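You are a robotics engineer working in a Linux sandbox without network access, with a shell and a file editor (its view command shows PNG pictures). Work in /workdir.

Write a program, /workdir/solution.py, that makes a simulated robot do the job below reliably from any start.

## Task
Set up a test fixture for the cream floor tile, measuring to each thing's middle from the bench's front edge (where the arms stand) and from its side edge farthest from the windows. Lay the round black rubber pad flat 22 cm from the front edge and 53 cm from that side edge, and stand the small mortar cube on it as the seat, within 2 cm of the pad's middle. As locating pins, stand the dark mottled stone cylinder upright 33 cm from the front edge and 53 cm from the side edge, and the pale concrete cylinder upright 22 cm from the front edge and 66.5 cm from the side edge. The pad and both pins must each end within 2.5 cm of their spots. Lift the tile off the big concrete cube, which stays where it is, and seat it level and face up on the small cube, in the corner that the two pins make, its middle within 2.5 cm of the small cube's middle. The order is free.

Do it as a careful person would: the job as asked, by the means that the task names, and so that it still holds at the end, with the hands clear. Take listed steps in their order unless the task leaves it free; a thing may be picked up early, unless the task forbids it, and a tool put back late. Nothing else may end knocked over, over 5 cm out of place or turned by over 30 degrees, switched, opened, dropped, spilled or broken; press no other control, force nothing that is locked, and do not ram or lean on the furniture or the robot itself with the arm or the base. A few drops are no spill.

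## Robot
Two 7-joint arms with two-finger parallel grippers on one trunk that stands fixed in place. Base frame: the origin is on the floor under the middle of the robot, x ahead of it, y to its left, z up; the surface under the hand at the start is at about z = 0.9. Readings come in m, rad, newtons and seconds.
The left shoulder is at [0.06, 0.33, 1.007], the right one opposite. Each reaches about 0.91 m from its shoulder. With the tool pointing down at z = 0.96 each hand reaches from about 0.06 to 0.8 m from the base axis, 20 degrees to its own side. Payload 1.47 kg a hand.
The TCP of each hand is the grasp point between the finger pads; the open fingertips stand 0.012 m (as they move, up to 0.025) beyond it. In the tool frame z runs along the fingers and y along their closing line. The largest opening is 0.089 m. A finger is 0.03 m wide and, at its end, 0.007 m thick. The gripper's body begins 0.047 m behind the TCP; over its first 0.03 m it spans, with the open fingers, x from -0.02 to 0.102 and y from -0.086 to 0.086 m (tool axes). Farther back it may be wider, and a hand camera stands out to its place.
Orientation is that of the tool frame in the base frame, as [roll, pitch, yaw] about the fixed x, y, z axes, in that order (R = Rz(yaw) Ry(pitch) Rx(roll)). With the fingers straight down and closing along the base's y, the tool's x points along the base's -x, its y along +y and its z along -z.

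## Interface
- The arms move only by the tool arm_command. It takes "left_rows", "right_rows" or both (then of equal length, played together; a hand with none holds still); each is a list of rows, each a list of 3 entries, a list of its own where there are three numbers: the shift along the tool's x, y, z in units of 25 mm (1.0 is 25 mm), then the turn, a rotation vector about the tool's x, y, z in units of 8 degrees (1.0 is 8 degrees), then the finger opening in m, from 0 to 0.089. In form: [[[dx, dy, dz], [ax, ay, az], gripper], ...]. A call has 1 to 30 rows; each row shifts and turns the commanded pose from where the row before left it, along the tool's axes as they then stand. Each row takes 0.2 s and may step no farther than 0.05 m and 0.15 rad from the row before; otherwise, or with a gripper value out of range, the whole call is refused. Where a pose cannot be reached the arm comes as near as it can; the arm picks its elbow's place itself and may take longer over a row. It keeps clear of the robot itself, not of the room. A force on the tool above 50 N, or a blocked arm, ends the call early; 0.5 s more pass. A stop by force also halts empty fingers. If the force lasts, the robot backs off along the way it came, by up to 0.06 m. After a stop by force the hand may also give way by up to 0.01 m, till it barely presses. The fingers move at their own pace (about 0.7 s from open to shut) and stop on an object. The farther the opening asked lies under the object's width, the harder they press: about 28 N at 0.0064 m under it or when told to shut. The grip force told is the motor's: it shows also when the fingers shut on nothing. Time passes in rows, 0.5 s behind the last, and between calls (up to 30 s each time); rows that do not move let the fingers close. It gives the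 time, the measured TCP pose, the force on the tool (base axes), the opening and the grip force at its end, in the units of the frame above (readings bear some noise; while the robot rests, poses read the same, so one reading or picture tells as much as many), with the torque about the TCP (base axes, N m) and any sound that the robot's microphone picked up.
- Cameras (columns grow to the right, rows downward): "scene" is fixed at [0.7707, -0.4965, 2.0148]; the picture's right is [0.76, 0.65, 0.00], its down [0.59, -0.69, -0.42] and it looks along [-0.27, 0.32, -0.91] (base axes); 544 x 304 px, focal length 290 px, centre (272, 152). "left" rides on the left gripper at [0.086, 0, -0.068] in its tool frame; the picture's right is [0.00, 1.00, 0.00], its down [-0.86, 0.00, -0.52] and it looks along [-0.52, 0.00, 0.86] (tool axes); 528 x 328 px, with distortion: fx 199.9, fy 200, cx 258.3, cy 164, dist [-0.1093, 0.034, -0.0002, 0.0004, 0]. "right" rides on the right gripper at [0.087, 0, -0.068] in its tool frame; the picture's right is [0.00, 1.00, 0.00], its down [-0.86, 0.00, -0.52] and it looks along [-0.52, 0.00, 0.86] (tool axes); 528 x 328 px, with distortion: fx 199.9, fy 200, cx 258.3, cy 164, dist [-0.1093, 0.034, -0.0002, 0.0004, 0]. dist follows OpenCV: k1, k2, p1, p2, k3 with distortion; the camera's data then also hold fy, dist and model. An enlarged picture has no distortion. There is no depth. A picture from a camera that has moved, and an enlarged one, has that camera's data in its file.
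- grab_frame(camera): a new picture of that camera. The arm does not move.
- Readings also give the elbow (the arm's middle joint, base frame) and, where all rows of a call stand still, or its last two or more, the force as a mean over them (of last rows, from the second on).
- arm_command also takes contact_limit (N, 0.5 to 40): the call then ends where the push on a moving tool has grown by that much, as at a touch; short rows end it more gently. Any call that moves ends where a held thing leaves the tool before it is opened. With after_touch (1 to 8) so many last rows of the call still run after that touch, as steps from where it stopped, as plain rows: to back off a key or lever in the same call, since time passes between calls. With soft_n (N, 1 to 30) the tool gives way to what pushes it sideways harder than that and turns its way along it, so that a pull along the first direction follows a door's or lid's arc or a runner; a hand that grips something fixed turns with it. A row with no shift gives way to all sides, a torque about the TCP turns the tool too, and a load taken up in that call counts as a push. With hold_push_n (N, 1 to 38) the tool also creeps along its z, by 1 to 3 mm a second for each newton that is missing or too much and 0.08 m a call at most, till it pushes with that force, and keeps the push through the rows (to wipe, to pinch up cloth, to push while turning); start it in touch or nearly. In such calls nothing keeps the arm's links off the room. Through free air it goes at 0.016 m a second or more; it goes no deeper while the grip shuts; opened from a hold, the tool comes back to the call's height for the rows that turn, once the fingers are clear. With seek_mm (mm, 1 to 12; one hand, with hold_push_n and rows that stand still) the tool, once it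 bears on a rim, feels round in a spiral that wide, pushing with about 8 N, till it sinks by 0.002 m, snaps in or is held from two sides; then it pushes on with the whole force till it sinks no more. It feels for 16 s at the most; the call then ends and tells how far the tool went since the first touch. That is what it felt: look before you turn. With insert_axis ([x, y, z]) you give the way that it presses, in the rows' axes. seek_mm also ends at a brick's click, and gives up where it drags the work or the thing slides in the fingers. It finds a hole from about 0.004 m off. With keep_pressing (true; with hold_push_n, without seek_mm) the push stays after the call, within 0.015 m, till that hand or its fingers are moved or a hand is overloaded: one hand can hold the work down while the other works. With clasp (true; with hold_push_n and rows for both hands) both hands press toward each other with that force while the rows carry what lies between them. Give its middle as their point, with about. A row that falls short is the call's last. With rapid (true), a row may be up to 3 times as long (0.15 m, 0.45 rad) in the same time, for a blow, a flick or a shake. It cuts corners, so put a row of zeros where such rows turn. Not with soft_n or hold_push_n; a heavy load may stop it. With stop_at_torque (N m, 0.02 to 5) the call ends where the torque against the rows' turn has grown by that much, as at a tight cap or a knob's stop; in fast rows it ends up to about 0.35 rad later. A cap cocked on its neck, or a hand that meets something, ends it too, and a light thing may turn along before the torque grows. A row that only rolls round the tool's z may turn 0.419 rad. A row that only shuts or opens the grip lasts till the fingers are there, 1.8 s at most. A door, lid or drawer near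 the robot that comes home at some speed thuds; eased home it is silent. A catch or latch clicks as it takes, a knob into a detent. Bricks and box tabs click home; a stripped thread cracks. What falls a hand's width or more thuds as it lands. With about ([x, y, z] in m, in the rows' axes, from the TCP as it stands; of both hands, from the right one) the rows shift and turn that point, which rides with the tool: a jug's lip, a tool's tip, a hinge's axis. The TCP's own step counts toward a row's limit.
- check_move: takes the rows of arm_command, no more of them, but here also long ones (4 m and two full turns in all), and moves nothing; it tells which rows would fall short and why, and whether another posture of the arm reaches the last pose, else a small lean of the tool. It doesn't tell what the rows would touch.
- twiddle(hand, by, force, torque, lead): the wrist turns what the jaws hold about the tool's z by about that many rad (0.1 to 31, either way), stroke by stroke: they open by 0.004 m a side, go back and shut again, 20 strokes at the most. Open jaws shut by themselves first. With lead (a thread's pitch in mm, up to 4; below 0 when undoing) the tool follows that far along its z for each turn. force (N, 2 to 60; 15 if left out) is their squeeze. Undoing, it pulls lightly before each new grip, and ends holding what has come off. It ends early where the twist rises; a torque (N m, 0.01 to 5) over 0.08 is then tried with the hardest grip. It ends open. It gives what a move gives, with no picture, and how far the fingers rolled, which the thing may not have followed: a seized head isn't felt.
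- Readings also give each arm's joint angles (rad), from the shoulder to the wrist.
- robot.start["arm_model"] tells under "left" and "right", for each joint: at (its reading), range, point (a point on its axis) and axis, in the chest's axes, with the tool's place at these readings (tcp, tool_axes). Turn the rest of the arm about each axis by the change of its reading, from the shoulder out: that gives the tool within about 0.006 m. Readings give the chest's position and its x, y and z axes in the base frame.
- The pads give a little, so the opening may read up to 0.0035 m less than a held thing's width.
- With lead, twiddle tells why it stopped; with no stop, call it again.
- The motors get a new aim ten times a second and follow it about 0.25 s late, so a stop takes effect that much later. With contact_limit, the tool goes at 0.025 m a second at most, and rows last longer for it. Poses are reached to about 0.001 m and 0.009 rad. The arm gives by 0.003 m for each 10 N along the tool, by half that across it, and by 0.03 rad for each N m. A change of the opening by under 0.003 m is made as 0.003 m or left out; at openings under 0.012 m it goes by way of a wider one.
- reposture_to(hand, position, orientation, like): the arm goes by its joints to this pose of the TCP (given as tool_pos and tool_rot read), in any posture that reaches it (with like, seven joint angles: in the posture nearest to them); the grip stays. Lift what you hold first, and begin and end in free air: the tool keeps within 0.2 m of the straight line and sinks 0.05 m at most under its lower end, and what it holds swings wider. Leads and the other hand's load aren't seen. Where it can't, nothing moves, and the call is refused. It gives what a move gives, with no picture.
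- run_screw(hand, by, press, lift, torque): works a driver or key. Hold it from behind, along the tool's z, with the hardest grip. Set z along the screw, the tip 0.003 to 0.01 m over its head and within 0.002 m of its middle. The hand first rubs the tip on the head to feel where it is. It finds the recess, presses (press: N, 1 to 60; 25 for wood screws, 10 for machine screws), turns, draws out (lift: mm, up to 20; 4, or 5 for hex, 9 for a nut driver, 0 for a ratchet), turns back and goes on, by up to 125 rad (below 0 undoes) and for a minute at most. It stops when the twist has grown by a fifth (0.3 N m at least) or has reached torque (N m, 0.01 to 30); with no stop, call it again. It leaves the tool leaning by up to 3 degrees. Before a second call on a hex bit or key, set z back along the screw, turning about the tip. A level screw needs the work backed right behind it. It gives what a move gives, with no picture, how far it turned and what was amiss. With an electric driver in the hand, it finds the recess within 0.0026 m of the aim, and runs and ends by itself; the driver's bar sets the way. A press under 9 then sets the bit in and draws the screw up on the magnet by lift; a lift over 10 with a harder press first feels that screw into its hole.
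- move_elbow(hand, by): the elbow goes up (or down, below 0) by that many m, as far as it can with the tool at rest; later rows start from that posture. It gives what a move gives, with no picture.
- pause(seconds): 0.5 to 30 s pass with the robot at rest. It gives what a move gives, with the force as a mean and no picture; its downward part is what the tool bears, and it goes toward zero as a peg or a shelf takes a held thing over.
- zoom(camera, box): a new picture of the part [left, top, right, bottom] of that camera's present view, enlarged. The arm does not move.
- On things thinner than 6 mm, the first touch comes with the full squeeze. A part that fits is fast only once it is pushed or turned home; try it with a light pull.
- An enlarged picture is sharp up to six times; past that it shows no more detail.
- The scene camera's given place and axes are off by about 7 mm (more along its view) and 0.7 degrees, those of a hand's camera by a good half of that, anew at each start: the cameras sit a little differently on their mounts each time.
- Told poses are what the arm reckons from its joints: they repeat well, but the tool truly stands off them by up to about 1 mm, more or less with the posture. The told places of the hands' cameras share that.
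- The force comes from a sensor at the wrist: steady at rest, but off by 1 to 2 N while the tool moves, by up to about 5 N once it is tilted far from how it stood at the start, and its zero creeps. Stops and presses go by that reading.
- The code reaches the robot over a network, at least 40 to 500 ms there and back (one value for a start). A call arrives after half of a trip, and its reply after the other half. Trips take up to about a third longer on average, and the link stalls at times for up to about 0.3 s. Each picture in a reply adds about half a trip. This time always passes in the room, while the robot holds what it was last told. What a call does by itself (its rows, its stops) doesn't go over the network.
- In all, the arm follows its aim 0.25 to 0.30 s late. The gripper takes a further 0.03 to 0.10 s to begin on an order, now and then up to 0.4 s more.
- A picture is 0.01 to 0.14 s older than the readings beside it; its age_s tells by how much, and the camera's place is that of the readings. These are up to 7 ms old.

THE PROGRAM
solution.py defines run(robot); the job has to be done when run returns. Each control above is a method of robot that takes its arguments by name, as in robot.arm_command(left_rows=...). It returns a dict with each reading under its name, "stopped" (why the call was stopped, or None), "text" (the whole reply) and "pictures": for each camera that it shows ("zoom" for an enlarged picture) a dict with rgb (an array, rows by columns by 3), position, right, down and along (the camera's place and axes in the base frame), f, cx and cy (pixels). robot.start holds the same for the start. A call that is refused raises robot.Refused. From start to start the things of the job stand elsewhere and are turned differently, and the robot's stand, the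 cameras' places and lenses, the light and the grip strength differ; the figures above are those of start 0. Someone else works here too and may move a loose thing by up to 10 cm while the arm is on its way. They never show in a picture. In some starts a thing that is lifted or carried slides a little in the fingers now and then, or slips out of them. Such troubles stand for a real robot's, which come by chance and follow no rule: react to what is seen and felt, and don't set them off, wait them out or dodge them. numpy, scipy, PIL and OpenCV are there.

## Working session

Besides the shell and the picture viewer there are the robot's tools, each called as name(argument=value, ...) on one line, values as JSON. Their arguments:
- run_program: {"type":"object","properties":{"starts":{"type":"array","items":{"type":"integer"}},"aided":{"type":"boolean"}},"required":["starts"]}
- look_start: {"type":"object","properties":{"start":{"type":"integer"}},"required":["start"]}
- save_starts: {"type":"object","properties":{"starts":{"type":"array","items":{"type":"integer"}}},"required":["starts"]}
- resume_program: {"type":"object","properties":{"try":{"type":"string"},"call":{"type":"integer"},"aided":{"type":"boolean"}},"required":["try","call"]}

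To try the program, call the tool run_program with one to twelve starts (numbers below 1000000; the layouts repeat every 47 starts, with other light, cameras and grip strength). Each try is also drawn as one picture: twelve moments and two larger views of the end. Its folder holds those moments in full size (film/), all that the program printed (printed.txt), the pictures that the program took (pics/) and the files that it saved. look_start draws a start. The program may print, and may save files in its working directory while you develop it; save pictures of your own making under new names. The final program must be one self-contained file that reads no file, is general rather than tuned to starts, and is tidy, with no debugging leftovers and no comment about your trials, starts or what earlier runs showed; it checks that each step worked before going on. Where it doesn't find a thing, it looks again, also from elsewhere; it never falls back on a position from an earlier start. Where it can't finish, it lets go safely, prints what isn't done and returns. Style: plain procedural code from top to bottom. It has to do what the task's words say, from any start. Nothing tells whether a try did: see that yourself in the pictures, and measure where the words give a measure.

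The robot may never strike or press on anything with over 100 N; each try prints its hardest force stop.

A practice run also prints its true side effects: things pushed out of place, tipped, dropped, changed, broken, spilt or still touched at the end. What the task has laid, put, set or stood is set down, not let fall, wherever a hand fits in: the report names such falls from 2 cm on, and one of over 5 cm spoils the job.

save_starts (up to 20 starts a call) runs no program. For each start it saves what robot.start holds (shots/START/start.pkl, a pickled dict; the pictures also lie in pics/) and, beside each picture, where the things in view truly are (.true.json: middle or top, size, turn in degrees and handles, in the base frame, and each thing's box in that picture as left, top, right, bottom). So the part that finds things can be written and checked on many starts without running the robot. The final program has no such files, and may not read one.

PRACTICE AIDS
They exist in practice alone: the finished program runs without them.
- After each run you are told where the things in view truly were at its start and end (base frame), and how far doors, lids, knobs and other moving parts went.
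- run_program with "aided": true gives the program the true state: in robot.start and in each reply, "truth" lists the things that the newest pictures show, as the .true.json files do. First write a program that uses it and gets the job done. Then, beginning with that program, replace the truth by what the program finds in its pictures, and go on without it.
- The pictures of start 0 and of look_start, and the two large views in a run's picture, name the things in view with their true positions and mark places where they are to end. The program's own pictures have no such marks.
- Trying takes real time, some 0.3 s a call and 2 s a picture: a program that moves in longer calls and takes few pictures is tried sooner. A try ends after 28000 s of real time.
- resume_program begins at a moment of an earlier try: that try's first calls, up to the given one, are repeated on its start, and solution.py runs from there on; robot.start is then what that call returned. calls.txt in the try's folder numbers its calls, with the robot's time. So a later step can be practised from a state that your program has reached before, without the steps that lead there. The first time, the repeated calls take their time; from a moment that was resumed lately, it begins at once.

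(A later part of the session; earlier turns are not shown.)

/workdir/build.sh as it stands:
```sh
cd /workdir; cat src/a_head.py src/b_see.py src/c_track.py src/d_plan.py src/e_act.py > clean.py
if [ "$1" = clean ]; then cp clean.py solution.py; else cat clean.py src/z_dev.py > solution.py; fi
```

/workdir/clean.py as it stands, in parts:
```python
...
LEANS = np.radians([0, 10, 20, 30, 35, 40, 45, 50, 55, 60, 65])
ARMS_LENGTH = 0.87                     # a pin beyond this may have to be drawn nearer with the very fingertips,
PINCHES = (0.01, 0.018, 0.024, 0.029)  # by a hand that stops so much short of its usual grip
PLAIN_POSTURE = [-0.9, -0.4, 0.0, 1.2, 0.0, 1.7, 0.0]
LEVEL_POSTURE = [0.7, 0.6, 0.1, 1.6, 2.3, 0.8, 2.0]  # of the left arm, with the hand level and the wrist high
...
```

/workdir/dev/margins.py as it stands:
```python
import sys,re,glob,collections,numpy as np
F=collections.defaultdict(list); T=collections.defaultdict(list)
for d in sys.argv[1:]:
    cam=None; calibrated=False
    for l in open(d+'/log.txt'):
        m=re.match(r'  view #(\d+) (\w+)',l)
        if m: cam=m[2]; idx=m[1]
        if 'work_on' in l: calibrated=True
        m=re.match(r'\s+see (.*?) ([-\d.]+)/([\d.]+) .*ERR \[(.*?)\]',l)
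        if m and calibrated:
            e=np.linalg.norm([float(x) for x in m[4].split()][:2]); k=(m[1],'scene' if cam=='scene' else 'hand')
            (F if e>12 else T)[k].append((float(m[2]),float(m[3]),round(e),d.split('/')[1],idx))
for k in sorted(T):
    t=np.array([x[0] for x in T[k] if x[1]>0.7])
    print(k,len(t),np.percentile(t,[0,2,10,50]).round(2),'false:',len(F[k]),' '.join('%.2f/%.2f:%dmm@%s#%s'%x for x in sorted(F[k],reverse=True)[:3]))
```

```bash
cd /workdir && cat src/e_act.py src/z_dev.py; cat dev/brief.sh
```

```text
# ---------------------------------------------------------------- handling

def approach(robot, name, goal, opening, last_look):
    """Brings a hand to the thing in stages, looking at each. Gives the plan, or None if the scene has changed."""
    for _ in range(4):
        plan, planned = plan_move(name, goal), dict(things)
        if plan is None:
            return None
        hand, way = plan
        travel(robot, hand, backed(way[0], 0.12), opening)
        for distance in (0.12, 0.06, 0.0):
            touched = distance < 0.12 and feel_along(robot, hand, [backed(way[0], distance)], opening)
            if distance < last_look:
                glance(robot)
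            seen = distance < last_look or look(robot, hand, name)
            swing = wrap(yaw_of(things[name][1][:, 0]) - yaw_of(planned[name][1][:, 0]), np.pi / 2) * (name == "cube")
            steady = apart(things[name][0], planned[name][0]) < 0.005 and abs(swing) < 0.1
            if touched or not seen or not steady or others_moved(planned, name):
                break
        else:
            return plan
        if distance < 0.12:
            move(robot, hand, [backed(way[0], 0.12)], opening, step=0.02)
            hidden, seen = not seen, look(robot, hand, name)
            if hidden and seen and has_stayed(name, planned[name][0]):
                last_look = distance + 0.01
        if not seen or others_moved(planned, name):
            return None
    return None


def take_hold(name, hand):
    position, axes = tool(hand)
    held[name] = hand, (things[name][0] - position) @ axes, axes.T @ things[name][1]


def grip_and_lift(robot, hand, name, lifted):
    """Gives the force that the empty hand reads and the thing's weight, which is 0 if it has not come along."""
    unloaded = downward_force(robot, hand)
    set_fingers(robot, hand, 0.0)
    if abs(now[hand + "_opening"] - 2 * HALF[name].min()) > 0.005:
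        return unloaded, 0.0
    take_hold(name, hand)
    move(robot, hand, [lifted], 0.0, step=0.006)
    weight = downward_force(robot, hand) - unloaded
    return unloaded, weight if weight > 1.5 else 0.0


def lower(robot, name):
    """Lowers the held thing straight down until it touches. Tells whether it did."""
    hand = held[name][0]
    height = things[name][0][2] - resting(name, things[name][0])[2]
    return bool(move(robot, hand, [raised(tool(hand), -height - 0.007)], 0.0, step=0.002, contact_limit=4))


def release(robot, hand, name):
    """Opens the fingers and draws them off the thing."""
    if held.pop(name, None):
        things[name] = resting(name, things[name][0]), turn(yaw_of(things[name][1][:, 0]))
    if name == "tile":
        set_fingers(robot, hand, SLOT)
        free = raised(tool(hand), things["tile"][0][2] + 0.003 - tool(hand)[0][2])
        move(robot, hand, [free, backed(free, 0.07)], SLOT, step=0.008)
    else:
        set_fingers(robot, hand, RELEASE)
        move(robot, hand, [raised(backed(tool(hand), 0.09), 0.03)], RELEASE, step=0.015)


def carry(robot, hand, name, way, weight):
    """Follows the way in stretches. Ends where the weight is gone, or goes back to a free place if things change."""
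    planned, borne = dict(things), downward_force(robot, hand)
    stretches = [way[first:first + 3] for first in range(0, len(way), 3)]
    for count, stretch in enumerate(stretches):
        touched = feel_along(robot, hand, stretch, 0.0)
        before, borne = borne, downward_force(robot, hand)
        if before - borne > weight / 2:
            print("The %s has slipped." % name)
            return
        if (len(stretches) - count) % 2:
            look(robot, hand)
        else:
            glance(robot)
        if touched or others_moved(planned, name):
            for pose in way[3 * count::-1]:
                feel_along(robot, hand, [pose], 0.0)
                if standing_gaps(name, things[name][0][None])[0] > 0.01:
                    break
            return


def move_upright(robot, name, goal):
    """Takes a pin or the cube from above and stands it with its middle at the goal."""
    plan = approach(robot, name, goal, OPEN, last_look=0.0)
    if plan is None:
        return
    hand, way = plan
    _, weight = grip_and_lift(robot, hand, name, way[1])
    if weight:
        carry(robot, hand, name, way[1:], weight)
    if name in held:
        lower(robot, name)
    release(robot, hand, name)
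    look(robot, hand, name)


def push_pad(robot, goal):
    """The pad is wider than the jaws open, so it is slid along the bench."""
    plan = approach(robot, "pad", goal, FORK, last_look=0.06)
    if plan is None:
        return
    hand, (start, end) = plan
    planned, ahead = dict(things), (end[0] - start[0]) / apart(end[0], start[0])
    riders = ["pad", "cube"] if rests_on("cube", "pad") else ["pad"]
    for position in np.linspace(start[0], end[0], int(apart(start[0], end[0]) / 0.08) + 2)[1:]:
        touched = feel_along(robot, hand, [(position, end[1])], FORK, limit=16)
        shift = (apart(tool(hand)[0], start[0]) - 0.012) * ahead
        for name in riders:
            planned[name] = things[name] = planned[name][0] + shift, planned[name][1]
        start = tool(hand)[0] - 0.012 * ahead, start[1]
        glance(robot)
        if touched or others_moved(planned, None):
            break
    clear = tool(hand)[0] - 0.006 * ahead, end[1]
    move(robot, hand, [clear, backed(clear, 0.12)], FORK, step=0.015)
    look(robot, hand, "pad")


def approach_tile(robot, goal):
    """Slides the left hand's fingers round the tile's edge. Gives the plan, or None if the scene has changed."""
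    plan, planned = plan_tile(goal), dict(things)
    if plan is None:
        return None
    for hand in HANDS:
        park(robot, hand)
    ready = backed(plan[1][0], 0.07)
    above = raised(backed(ready, 0.03), 0.17)
    if not any(reposture(robot, "left", backed(above, distance), LEVEL_POSTURE) for distance in (0, 0.1, 0.2, 0.3)):
        raise Trouble("the left arm finds no way to the tile")
    glance(robot)
    if others_moved(planned, None) or feel_along(robot, "left", [above, ready], SLOT, limit=8):
        return None
    observe(take_close_up(robot, things["tile"][0]), "tile", plainly=True)
    plan = plan_tile(goal)
    if plan is None or others_moved(planned, None):
        return None
    take = plan[1][0]
    touched = feel_along(robot, "left", [backed(take, 0.07), take], SLOT)
    glance(robot)
    if touched or others_moved(planned, None):
        move(robot, "left", [backed(take, 0.07)], SLOT, step=0.008)
        return None
    return plan


def aimed(robot, goal, put):
    """The pose put, corrected for how one picture shows the tile in the fingers and the stone pin beside it."""
    view = take_close_up(robot, things["tile"][0])
    observe(view, "stone pin", 0.015)
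    pose = locate(view, "tile", things["tile"][0], 0.04, plainly=True)
    if pose is None:
        return put
    things["tile"] = pose
    take_hold("tile", "left")
    swing = turn(bench["heading"] - tile_heading())
    middle = goal_of("tile") if apart(goal, things["cube"][0]) < 0.03 else goal
    position = middle - swing @ (pose[0] - tool("left")[0])
    return np.r_[position[:2], put[0][2]], swing @ put[1]


def carry_tile(robot, goal, way):
    """Tells whether the tile has touched down at the goal, with nothing in its way and its seat still there."""
    planned = dict(things)
    for pose in way:
        touched = feel_along(robot, "left", [aimed(robot, goal, pose) if pose is way[-1] else pose], 0.0, limit=6)
        look(robot, "left")
        if touched or others_moved(planned, "tile"):
            return False
    return lower(robot, "tile")


def move_tile(robot, goal):
    """Takes the tile by its overhanging left edge and lays it level at the goal, or else puts it back."""
    plan = approach_tile(robot, goal)
    if plan is None:
        return
    _, lifted, *way = plan[1]
    unloaded, weight = grip_and_lift(robot, "left", "tile", lifted)
    if "tile" in held and not (weight and carry_tile(robot, goal, way)):
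        move(robot, "left", [raised(tool("left"), lifted[0][2] - tool("left")[0][2]), lifted], 0.0, step=0.01)
        lower(robot, "tile")
    for _ in range(3):
        if downward_force(robot, "left", 1.0) - unloaded < 2.0:
            break
        move(robot, "left", [raised(tool("left"), -0.002)], 0.0)
    release(robot, "left", "tile")
    edge_on = locate(take_view(robot, "left"), "tile", things["tile"][0], 0.01)
    park(robot, "left")
    if not observe(take_close_up(robot, things["tile"][0]), "tile", plainly=True) and edge_on is None:
        raise Trouble("the tile is not seen to lie level")


def bring(robot, name, goal):
    if name == "pad":
        push_pad(robot, goal)
    elif name == "tile":
        move_tile(robot, goal)
    else:
        move_upright(robot, name, goal)


def let_go(robot):
    """Sets down what a hand still holds."""
    for name, (hand, _, _) in list(held.items()):
        lower(robot, name)
        release(robot, hand, name)


# ---------------------------------------------------------------- the job

def goal_of(name):
    """Where the thing's middle belongs. Tile and pins give way a little, so that they neither touch nor gape."""
    if name == "cube":
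        return resting("cube", things["pad"][0])
    clearance = HALF["stone pin"][0] + PLAY
    if name == "tile":
        seat = bench_distances(things["cube"][0])
        pins = np.array([bench_distances(things["stone pin"][0])[0], SPOTS["concrete pin"][1]])
        return resting("tile", on_bench(*seat + np.clip(pins - clearance - HALF["tile"][1::-1] - seat, -0.013, 0.013)))
    goal = on_bench(*SPOTS[name], HALF[name][2])
    if name in PINS and rests_on("tile", "cube"):
        outward = (goal - on_bench(*SPOTS["pad"], HALF[name][2])) / apart(goal, on_bench(*SPOTS["pad"]))
        goal += outward * np.clip(clearance - distance_to("tile", np.r_[goal[:2], things["tile"][0][2]]), 0, 0.012)
    return goal


def unfinished():
    """The things that are not yet in their places, in the order of work."""
    errors = {name: np.linalg.norm(things[name][0] - goal_of(name)) for name in ORDER}
    errors["tile"] += 0.1 * abs(tile_heading() - bench["heading"])
    settled = ("pad", "cube", "tile") if rests_on("tile", "cube") and errors["tile"] < 0.014 else ()
    return [name for name in ORDER if errors[name] > (0.016 if name in settled else 0.009)]


def work_on(robot, undone):
    """One go at the first thing that is not in place, after clearing its way if need be."""
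    name = undone[0]
    if undone[:2] == ["stone pin", "pad"] and not plan_move(name, goal_of(name)) and plan_move("pad", goal_of("pad")):
        name = "pad"
    goal = goal_of(name)
    if name in ("pad", "cube") and rests_on("tile", "cube"):
        name, goal = "tile", resting("tile", things["block"][0])
    if name == "tile" and not (rests_on("tile", "block") or rests_on("tile", "cube")):
        raise Trouble("the tile lies on neither cube")
    if plan_move(name, goal) is None:
        other, place = plan_room(name, goal)
        bring(robot, other, place)
        if other == name:
            return
    bring(robot, name, goal)


def run(robot):
    for state in (now, bench, things, held, corrections):
        state.clear()
    note(robot.start)
    undone, surveyed, troubles = list(ORDER), False, 0
    for _ in range(30):
        try:
            if not surveyed:
                survey(robot)
                surveyed = True
            look_over(robot)
            undone = unfinished()
            if not undone:
                break
            work_on(robot, undone)
        except (Trouble, robot.Refused) as trouble:
            print("Trouble:", trouble)
            let_go(robot)
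            troubles += 1
            if troubles > 3:
                break
    for hand in HANDS:
        park(robot, hand)
    print("Not in place: " + ", ".join(undone) if undone else "The fixture is set up.")


# ======== DEV HOOKS
import pickle, builtins, time as _time
LOGF = open("log.txt", "w", buffering=1)
def log(*a): builtins.print(*a, file=LOGF)
def print(*a): log("PRINT", *a); builtins.print(*a)
np.set_printoptions(precision=3, suppress=True, linewidth=200)
NAMES = {"capping pad": "pad", "mortar cube": "cube", "rock core": "stone pin", "drilled concrete core": "concrete pin", "floor tile": "tile", "concrete cube": "block"}
LOG, LAST, CALLS = [], {}, [0]
def truth(): return {NAMES[t["name"]]: t for t in now.get("truth", []) if t["name"] in NAMES}
def uv(p): return (bench_distances(p) * 1000).round().astype(int).tolist() if bench else p
def hook(name, after=None, before=None):
    f = globals()[name]
    def g(*a, **k):
        if before: before(*a, **k)
        t = _time.time(); r = f(*a, **k)
        if after: after(r, _time.time() - t, *a, **k)
        return r
    globals()[name] = g
def _note(r, dt, reply):
    CALLS[0] += 1
    for n, t in truth().items():
        if n in LAST and n not in held and np.linalg.norm(np.array(t["centre"]) - LAST[n]) > 0.004: log("   TRUE-MOVED", n, uv(LAST[n]), uv(np.array(t["centre"])), t["centre"][2], t["yaw"], t["tilt"])
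        LAST[n] = np.array(t["centre"])
    odd = [l for l in reply.get("text", "").split("\n") if "sound" in l or "heard" in l]
    if odd: log("   SOUND", odd)
def _state(hand, goal):
    p, r = tool(hand)
    e = "" if goal is None else "err %s %.1f" % ((1000 * (p - goal[0])).round(), np.degrees(Rotation.from_matrix(r @ goal[1].T).magnitude()))
    log("   c%d t%.1f" % (CALLS[0] - 1, now["t"]), hand, uv(p), "z%.0f" % (1000 * (p[2] - 0.9)), e, "F", now[hand + "_wrist_force"], "o", now[hand + "_opening"], now[hand + "_grasp_force"], (now["stopped"] or "")[:100])
def _view(r, dt, picture, camera):
    LOG.append(dict(now, pictures={"zoom" if "zoom" in now["pictures"] else camera: picture}, name=None, bench=dict(bench), known=dict(things), held=dict(held), corrections=dict(corrections)))
    log("  view #%d" % (len(LOG) - 1), camera, "c%d" % (CALLS[0] - 1))
def _cand(r, dt, view, name, near, reach):
    t = truth().get(name)
    if r: log("     see", name, "%.2f/%.2f" % r[0][:2], uv(r[0][2][0]), "" if name not in things else "shift %.0f" % (1000 * apart(r[0][2][0], things[name][0])), "" if not t else "ERR %s" % (1000 * (r[0][2][0] - t["centre"])).round(), "next %.2f" % r[1][0] if len(r) > 1 else "")
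    else: log("     see", name, "none")
def _plan(r, dt, name, goal):
    log(" plan", name, uv(things[name][0]), "->", uv(goal), r and (r[0], "lean %.0f" % np.degrees(np.arccos(np.clip(-r[1][0][1][2, 2], -1, 1))), "yaw", np.degrees([yaw_of(p[1][:, 1]) + np.pi / 2 for p in (r[1][0], r[1][-1])]).round(), [uv(p[0]) for p in r[1][1::4]]), "%.1fs" % dt)
hook("note", _note)
hook("move", lambda r, dt, robot, hand, poses, *a, **k: _state(hand, poses[-1]))
hook("reposture", lambda r, dt, robot, hand, pose, like: _state(hand, pose) if r else log(" REFUSED", hand, pose[0]))
hook("set_fingers", lambda r, dt, robot, hand, o: _state(hand, None))
hook("downward_force", lambda r, dt, *a: log("      force %.1f" % r))
hook("view_of", _view); hook("candidates", _cand); hook("plan_move", _plan)
hook("work_on", before=lambda robot, name: log("== work_on", name[0], {n: uv(p[0]) for n, p in things.items()}))
hook("plan_room", lambda r, dt, *a: log(" ROOM", r[0], uv(r[1]), "%.0fs" % dt))
hook("find", before=lambda robot, name, v: log(" FIND", name))
hook("measure_bench", lambda r, dt, v: log(" bench", r, bench))
hook("calibrate", lambda r, dt, camera, *a: log(" calibrated", camera, (1000 * corrections[camera]).round(1)))
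hook("grip_and_lift", lambda r, dt, robot, hand, name, *a: log(" WEIGHT", name, "%.1f" % r[1]))
_run = run
def run(robot):
    try:
        _run(robot)
    finally:
        log("END", {n: uv(p[0]) for n, p in things.items()}, bench, "t", now["t"])
        pickle.dump(LOG, open("log.pkl", "wb"))
for r in "$@"; do echo "## $r"; grep "work_on\|TRUE-MOVED [sc]\|TRUE-MOVED tile\|TRUE-MOVED block\|PRINT\|ROOM\|SOUND\|WEIGHT\|^ FIND\|REFUSED" $r/log.txt | sed -n '6,$p' | sed 's/ {.*//' | cut -c1-110 | tr '\n' '|'; echo; done
```

```bash
cd /workdir && python3 - <<'E'
p='src/a_head.py'
s=open(p).read()
s=s.replace('''ARMS_LENGTH = 0.87                     # a pin beyond this may have to be drawn nearer with the very fingertips,
PINCHES = (0.01, 0.018, 0.024, 0.029)  # by a hand that stops so much short of its usual grip
''','''ARMS_LENGTH = 0.87              # a pin beyond this may have to be drawn nearer with the very fingertips,
PINCHES = (0.01, 0.018, 0.024)  # by a hand that stops so much short of its usual grip
''')
open(p,'w').write(s)
E
bash build.sh && python3 -c "import ast;ast.parse(open('solution.py').read())" && grep -n "PINCHES" solution.py && awk 'length>120' clean.py; ls runs | tail -5
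```

```text
50:PINCHES = (0.01, 0.018, 0.024)  # by a hand that stops so much short of its usual grip
806:            grips += [(lean, short) for lean in LEANS[-3:] for short in PINCHES]
016_start31
016_start33
017_start33
018_start33
019_start33
```

run_program(starts=[125,127,47,50,54,58,62,66], aided=true)

```text
start 125: the program ran to its end; ended at 390 s after 210 calls; force stops 0; side effects: none; picture: runs/020_start125/film.png
truly, at the start (base frame, m): capping pad middle [0.468, 0.344, 0.906], turned 59.0 degrees; mortar cube middle [0.607, 0.318, 0.925], turned 18.0 degrees; rock core middle [0.438, 0.029, 0.95], turned -103.0 degrees; drilled concrete core middle [0.907, -0.08, 0.95], turned 175.0 degrees; floor tile middle [0.53, -0.29, 1.007], turned -90.0 degrees; concrete cube middle [0.53, -0.29, 0.95], turned -90.0 degrees
truly, at the end (base frame, m): capping pad middle [0.59, 0.047, 0.906], turned 65.0 degrees; mortar cube middle [0.59, 0.048, 0.938], turned -45.0 degrees; rock core middle [0.7, 0.049, 0.95], turned -104.0 degrees; drilled concrete core middle [0.59, -0.088, 0.95], turned -125.0 degrees; floor tile middle [0.59, 0.046, 0.97], turned -90.0 degrees
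truly, parts that move: far bench front first drawer slides from 0 (shut) to 380 (open) mm: 0 at the start, 0 to 0 on the way, 0 at the end; far bench front second drawer slides from 0 (shut) to 380 (open) mm: 0 at the start, 0 to 0 on the way, 0 at the end
The stone pin has slipped.
The fixture is set up.

start 127: the program ran to its end; ended at 325 s after 191 calls; force stops 0; side effects: none; picture: runs/020_start127/film.png
truly, at the start (base frame, m): capping pad middle [0.441, 0.3, 0.906], turned -90.0 degrees; far bench top top [1.235, -0.335, 0.9], turned -90.0 degrees; mortar cube middle [0.584, 0.261, 0.925], turned 24.0 degrees; rock core middle [0.501, 0.174, 0.95], turned 82.0 degrees; drilled concrete core middle [0.91, -0.203, 0.95], turned -64.0 degrees; floor tile middle [0.521, -0.34, 1.007], turned -90.0 degrees; concrete cube middle [0.521, -0.34, 0.95], turned -90.0 degrees
truly, at the end (base frame, m): capping pad middle [0.599, -0.001, 0.906], turned -86.0 degrees; far bench top top [1.235, -0.335, 0.9], turned -90.0 degrees; mortar cube middle [0.602, -0.002, 0.938], turned -30.0 degrees; rock core middle [0.706, 0.002, 0.95], turned 90.0 degrees; drilled concrete core middle [0.601, -0.134, 0.95], turned -4.0 degrees; floor tile middle [0.598, -0.002, 0.97], turned -89.0 degrees
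truly, parts that move: far bench front first drawer slides from 0 (shut) to 380 (open) mm: 0 at the start, 0 to 0 on the way, 0 at the end; far bench front second drawer slides from 0 (shut) to 380 (open) mm: 0 at the start, 0 to 0 on the way, 0 at the end
The fixture is set up.

start 47: the program ran to its end; ended at 356 s after 193 calls; force stops 0; side effects: none; picture: runs/020_start47/film.png
truly, at the start (base frame, m): capping pad middle [0.384, 0.15, 0.906], turned -90.0 degrees; far bench top top [1.135, -0.485, 0.9], turned -90.0 degrees; mortar cube middle [0.493, 0.082, 0.925], turned -27.0 degrees; rock core middle [0.571, -0.044, 0.95], turned 76.0 degrees; drilled concrete core middle [0.915, -0.272, 0.95], turned 176.0 degrees; floor tile middle [0.464, -0.49, 1.007], turned -90.0 degrees; concrete cube middle [0.464, -0.49, 0.95], turned -90.0 degrees; far bench front first drawer middle [0.46, 0.065, 0.769], slid to 0.0 (shut 0.0, open 0.38)
truly, at the end (base frame, m): capping pad middle [0.493, -0.151, 0.906], turned -78.0 degrees; mortar cube middle [0.493, -0.15, 0.938], turned -45.0 degrees; rock core middle [0.602, -0.15, 0.95], turned 61.0 degrees; drilled concrete core middle [0.493, -0.284, 0.95], turned -124.0 degrees; floor tile middle [0.494, -0.153, 0.97], turned -90.0 degrees; concrete cube middle [0.464, -0.49, 0.95], turned -90.0 degrees
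truly, parts that move: far bench front first drawer slides from 0 (shut) to 380 (open) mm: 0 at the start, 0 to 0 on the way, 0 at the end; far bench front second drawer slides from 0 (shut) to 380 (open) mm: 0 at the start, 0 to 0 on the way, 0 at the end
The fixture is set up.

start 50: the program ran to its end; ended at 359 s after 214 calls; force stops 0; side effects: none; picture: runs/020_start50/film.png
truly, at the start (base frame, m): capping pad middle [0.581, 0.318, 0.906], turned 31.0 degrees; mortar cube middle [0.715, 0.252, 0.925], turned -99.0 degrees; rock core middle [0.542, 0.198, 0.95], turned -91.0 degrees; drilled concrete core middle [0.761, -0.339, 0.95], turned 48.0 degrees; floor tile middle [0.619, -0.34, 1.007], turned -90.0 degrees; concrete cube middle [0.619, -0.34, 0.95], turned -90.0 degrees
truly, at the end (base frame, m): capping pad middle [0.694, -0.002, 0.906], turned 35.0 degrees; mortar cube middle [0.692, 0.0, 0.938], turned -120.0 degrees; rock core middle [0.801, -0.001, 0.95], turned -106.0 degrees; drilled concrete core middle [0.693, -0.14, 0.95], turned 128.0 degrees; floor tile middle [0.694, -0.006, 0.97], turned -90.0 degrees
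truly, parts that move: far bench front first drawer slides from 0 (shut) to 380 (open) mm: 0 at the start, 0 to 0 on the way, 0 at the end; far bench front second drawer slides from 0 (shut) to 380 (open) mm: 0 at the start, 0 to 0 on the way, 0 at the end
The concrete pin has slipped.
The fixture is set up.

start 54: the program ran to its end; ended at 331 s after 191 calls; force stops 0; side effects: none; picture: runs/020_start54/film.png
truly, at the start (base frame, m): capping pad middle [0.487, 0.35, 0.906], turned -90.0 degrees; mortar cube middle [0.603, 0.295, 0.925], turned 118.0 degrees; rock core middle [0.496, 0.1, 0.95], turned 9.0 degrees; drilled concrete core middle [0.846, -0.123, 0.95], turned 60.0 degrees; floor tile middle [0.567, -0.29, 1.007], turned -90.0 degrees; concrete cube middle [0.567, -0.29, 0.95], turned -90.0 degrees
truly, at the end (base frame, m): capping pad middle [0.592, 0.05, 0.906], turned -87.0 degrees; far bench top top [1.235, -0.285, 0.9], turned -90.0 degrees; mortar cube middle [0.592, 0.052, 0.938], turned 45.0 degrees; rock core middle [0.702, 0.05, 0.95], turned 9.0 degrees; drilled concrete core middle [0.591, -0.083, 0.95], turned 135.0 degrees; floor tile middle [0.593, 0.047, 0.97], turned -90.0 degrees
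truly, parts that move: far bench front first drawer slides from 0 (shut) to 380 (open) mm: 0 at the start, 0 to 0 on the way, 0 at the end; far bench front second drawer slides from 0 (shut) to 380 (open) mm: 0 at the start, 0 to 0 on the way, 0 at the end
The fixture is set up.

start 58: the program ran to its end; ended at 340 s after 201 calls; force stops 0; side effects: none; picture: runs/020_start58/film.png
truly, at the start (base frame, m): capping pad middle [0.514, 0.315, 0.906], turned 25.0 degrees; far bench top top [1.285, -0.335, 0.9], turned -90.0 degrees; mortar cube middle [0.656, 0.25, 0.925], turned -90.0 degrees; rock core middle [0.457, 0.18, 0.95], turned -118.0 degrees; drilled concrete core middle [0.801, -0.097, 0.95], turned 146.0 degrees; floor tile middle [0.576, -0.34, 1.007], turned -90.0 degrees; concrete cube middle [0.576, -0.34, 0.95], turned -90.0 degrees
truly, at the end (base frame, m): capping pad middle [0.641, -0.001, 0.906], turned 26.0 degrees; far bench top top [1.285, -0.335, 0.9], turned -90.0 degrees; mortar cube middle [0.642, 0.0, 0.938], turned -120.0 degrees; rock core middle [0.75, -0.002, 0.95], turned -133.0 degrees; drilled concrete core middle [0.638, -0.137, 0.95], turned -169.0 degrees; floor tile middle [0.642, -0.004, 0.97], turned -90.0 degrees
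truly, parts that move: far bench front first drawer slides from 0 (shut) to 380 (open) mm: 0 at the start, 0 to 0 on the way, 0 at the end; far bench front second drawer slides from 0 (shut) to 380 (open) mm: 0 at the start, 0 to 0 on the way, 0 at the end
The fixture is set up.

start 62: the program ran to its end; ended at 327 s after 183 calls; force stops 0; side effects: none; picture: runs/020_start62/film.png
truly, at the start (base frame, m): capping pad middle [0.437, 0.35, 0.906], turned -90.0 degrees; mortar cube middle [0.609, 0.309, 0.925], turned 47.0 degrees; rock core middle [0.563, 0.19, 0.95], turned 42.0 degrees; drilled concrete core middle [0.778, -0.039, 0.95], turned 179.0 degrees; floor tile middle [0.517, -0.29, 1.007], turned -90.0 degrees; concrete cube middle [0.517, -0.29, 0.95], turned -90.0 degrees
truly, at the end (base frame, m): capping pad middle [0.594, 0.053, 0.906], turned -85.0 degrees; mortar cube middle [0.595, 0.055, 0.938], turned 45.0 degrees; rock core middle [0.705, 0.054, 0.95], turned 44.0 degrees; drilled concrete core middle [0.593, -0.083, 0.95], turned -151.0 degrees; floor tile middle [0.596, 0.045, 0.97], turned -90.0 degrees
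truly, parts that move: far bench front first drawer slides from 0 (shut) to 380 (open) mm: 0 at the start, 0 to 0 on the way, 0 at the end; far bench front second drawer slides from 0 (shut) to 380 (open) mm: 0 at the start, 0 to 0 on the way, 0 at the end
The fixture is set up.

start 66: the program ran to its end; ended at 381 s after 183 calls; force stops 0; side effects: none; picture: runs/020_start66/film.png
truly, at the start (base frame, m): capping pad middle [0.515, 0.301, 0.906], turned -57.0 degrees; far bench top top [1.285, -0.335, 0.9], turned -90.0 degrees; mortar cube middle [0.715, 0.267, 0.925], turned -102.0 degrees; rock core middle [0.482, -0.057, 0.95], turned -41.0 degrees; drilled concrete core middle [0.791, -0.175, 0.95], turned -168.0 degrees; floor tile middle [0.622, -0.34, 1.007], turned -90.0 degrees; concrete cube middle [0.622, -0.34, 0.95], turned -90.0 degrees
truly, at the end (base frame, m): capping pad middle [0.642, 0.002, 0.906], turned -47.0 degrees; mortar cube middle [0.643, 0.003, 0.938], turned -119.0 degrees; rock core middle [0.751, 0.002, 0.95], turned -41.0 degrees; drilled concrete core middle [0.641, -0.132, 0.95], turned -93.0 degrees; floor tile middle [0.643, 0.002, 0.97], turned -89.0 degrees
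truly, parts that move: far bench front first drawer slides from 0 (shut) to 380 (open) mm: 0 at the start, 0 to 0 on the way, 0 at the end; far bench front second drawer slides from 0 (shut) to 380 (open) mm: 0 at the start, 0 to 0 on the way, 0 at the end
The fixture is set up.
```

```bash
cd /workdir; bash dev/brief.sh runs/020_*; python3 dev/margins.py runs/020_* 2>&1 | tail -20; cat runs/020_start125/printed.txt; ls runs/020_start125
```

```text
## runs/020_start125
== work_on stone pin| WEIGHT stone pin 6.0|PRINT The stone pin has slipped.|== work_on stone pin| WEIGHT stone pin 6.3|== work_on pad|== work_on cube| WEIGHT cube 3.2|== work_on tile| WEIGHT tile 9.1|== work_on concrete pin| WEIGHT concrete pin 5.3|PRINT The fixture is set up.|
## runs/020_start127
== work_on stone pin|   TRUE-MOVED stone pin [124, 354] [71, 425] 0.95 89.0 0| WEIGHT stone pin 5.8|== work_on pad|== work_on cube| WEIGHT cube 2.9|== work_on tile| WEIGHT tile 8.8|== work_on concrete pin| WEIGHT concrete pin 5.4|PRINT The fixture is set up.|
## runs/020_start47
== work_on stone pin| WEIGHT stone pin 6.0|== work_on pad|== work_on pad|== work_on cube| WEIGHT cube 3.1|== work_on tile| WEIGHT tile 8.9|== work_on concrete pin| WEIGHT concrete pin 5.2|PRINT The fixture is set up.|
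## runs/020_start50
== work_on stone pin| WEIGHT stone pin 5.9|== work_on pad|== work_on pad|== work_on cube| WEIGHT cube 2.8|== work_on tile| WEIGHT tile 8.8|== work_on concrete pin| WEIGHT concrete pin 5.8|PRINT The concrete pin has slipped.|== work_on concrete pin| WEIGHT concrete pin 5.3|PRINT The fixture is set up.|
## runs/020_start54
== work_on stone pin| WEIGHT stone pin 5.9|== work_on pad|== work_on pad|== work_on cube| WEIGHT cube 3.1|== work_on tile| WEIGHT tile 8.8|== work_on concrete pin| WEIGHT concrete pin 5.2|PRINT The fixture is set up.|
## runs/020_start58
== work_on stone pin| WEIGHT stone pin 5.9|== work_on pad|== work_on pad|== work_on cube| WEIGHT cube 3.0|== work_on tile| WEIGHT tile 9.0|== work_on concrete pin| WEIGHT concrete pin 5.5|PRINT The fixture is set up.|
## runs/020_start62
== work_on stone pin| WEIGHT stone pin 6.2|== work_on pad|== work_on cube| WEIGHT cube 2.9|== work_on tile| WEIGHT tile 8.9|== work_on concrete pin| WEIGHT concrete pin 5.0|PRINT The fixture is set up.|
## runs/020_start66
== work_on stone pin| WEIGHT stone pin 6.3|== work_on pad|== work_on cube| WEIGHT cube 3.1|== work_on tile| WEIGHT tile 8.8|== work_on concrete pin| WEIGHT concrete pin 5.2|PRINT The fixture is set up.|
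('concrete pin', 'hand') 56 [0.34 0.36 0.38 0.55] false: 1 0.06/0.71:133mm@020_start66#43
('concrete pin', 'scene') 159 [0.41 0.45 0.47 0.57] false: 0 
('cube', 'hand') 74 [0.33 0.34 0.4  0.5 ] false: 5 0.30/0.54:12mm@020_start58#11 0.22/0.42:30mm@020_start125#23 0.17/0.48:14mm@020_start54#20
('cube', 'scene') 113 [0.32 0.36 0.37 0.44] false: 4 0.27/1.00:28mm@020_start127#31 0.18/1.00:125mm@020_start47#66 0.15/0.49:100mm@020_start62#60
('pad', 'hand') 98 [0.42 0.44 0.49 0.56] false: 8 0.38/0.49:19mm@020_start66#34 0.32/0.41:18mm@020_start54#12 0.25/0.42:15mm@020_start125#40
('pad', 'scene') 116 [0.32 0.51 0.69 0.75] false: 2 0.26/0.45:15mm@020_start66#29 0.16/0.43:15mm@020_start50#27
('stone pin', 'hand') 71 [0.32 0.35 0.43 0.52] false: 38 0.26/0.64:17mm@020_start62#59 0.22/0.76:55mm@020_start54#64 0.21/0.71:89mm@020_start127#56
('stone pin', 'scene') 174 [0.4  0.46 0.5  0.59] false: 0 
('tile', 'hand') 15 [0.2  0.22 0.3  0.45] false: 10 0.44/0.44:100mm@020_start62#63 0.42/0.43:28mm@020_start58#62 0.37/0.47:54mm@020_start54#66
('tile', 'scene') 208 [0.3  0.38 0.43 0.57] false: 0 
The stone pin has slipped.
The fixture is set up.
calls.txt
film
film.png
log.pkl
log.txt
pics
printed.txt
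solution.py
```

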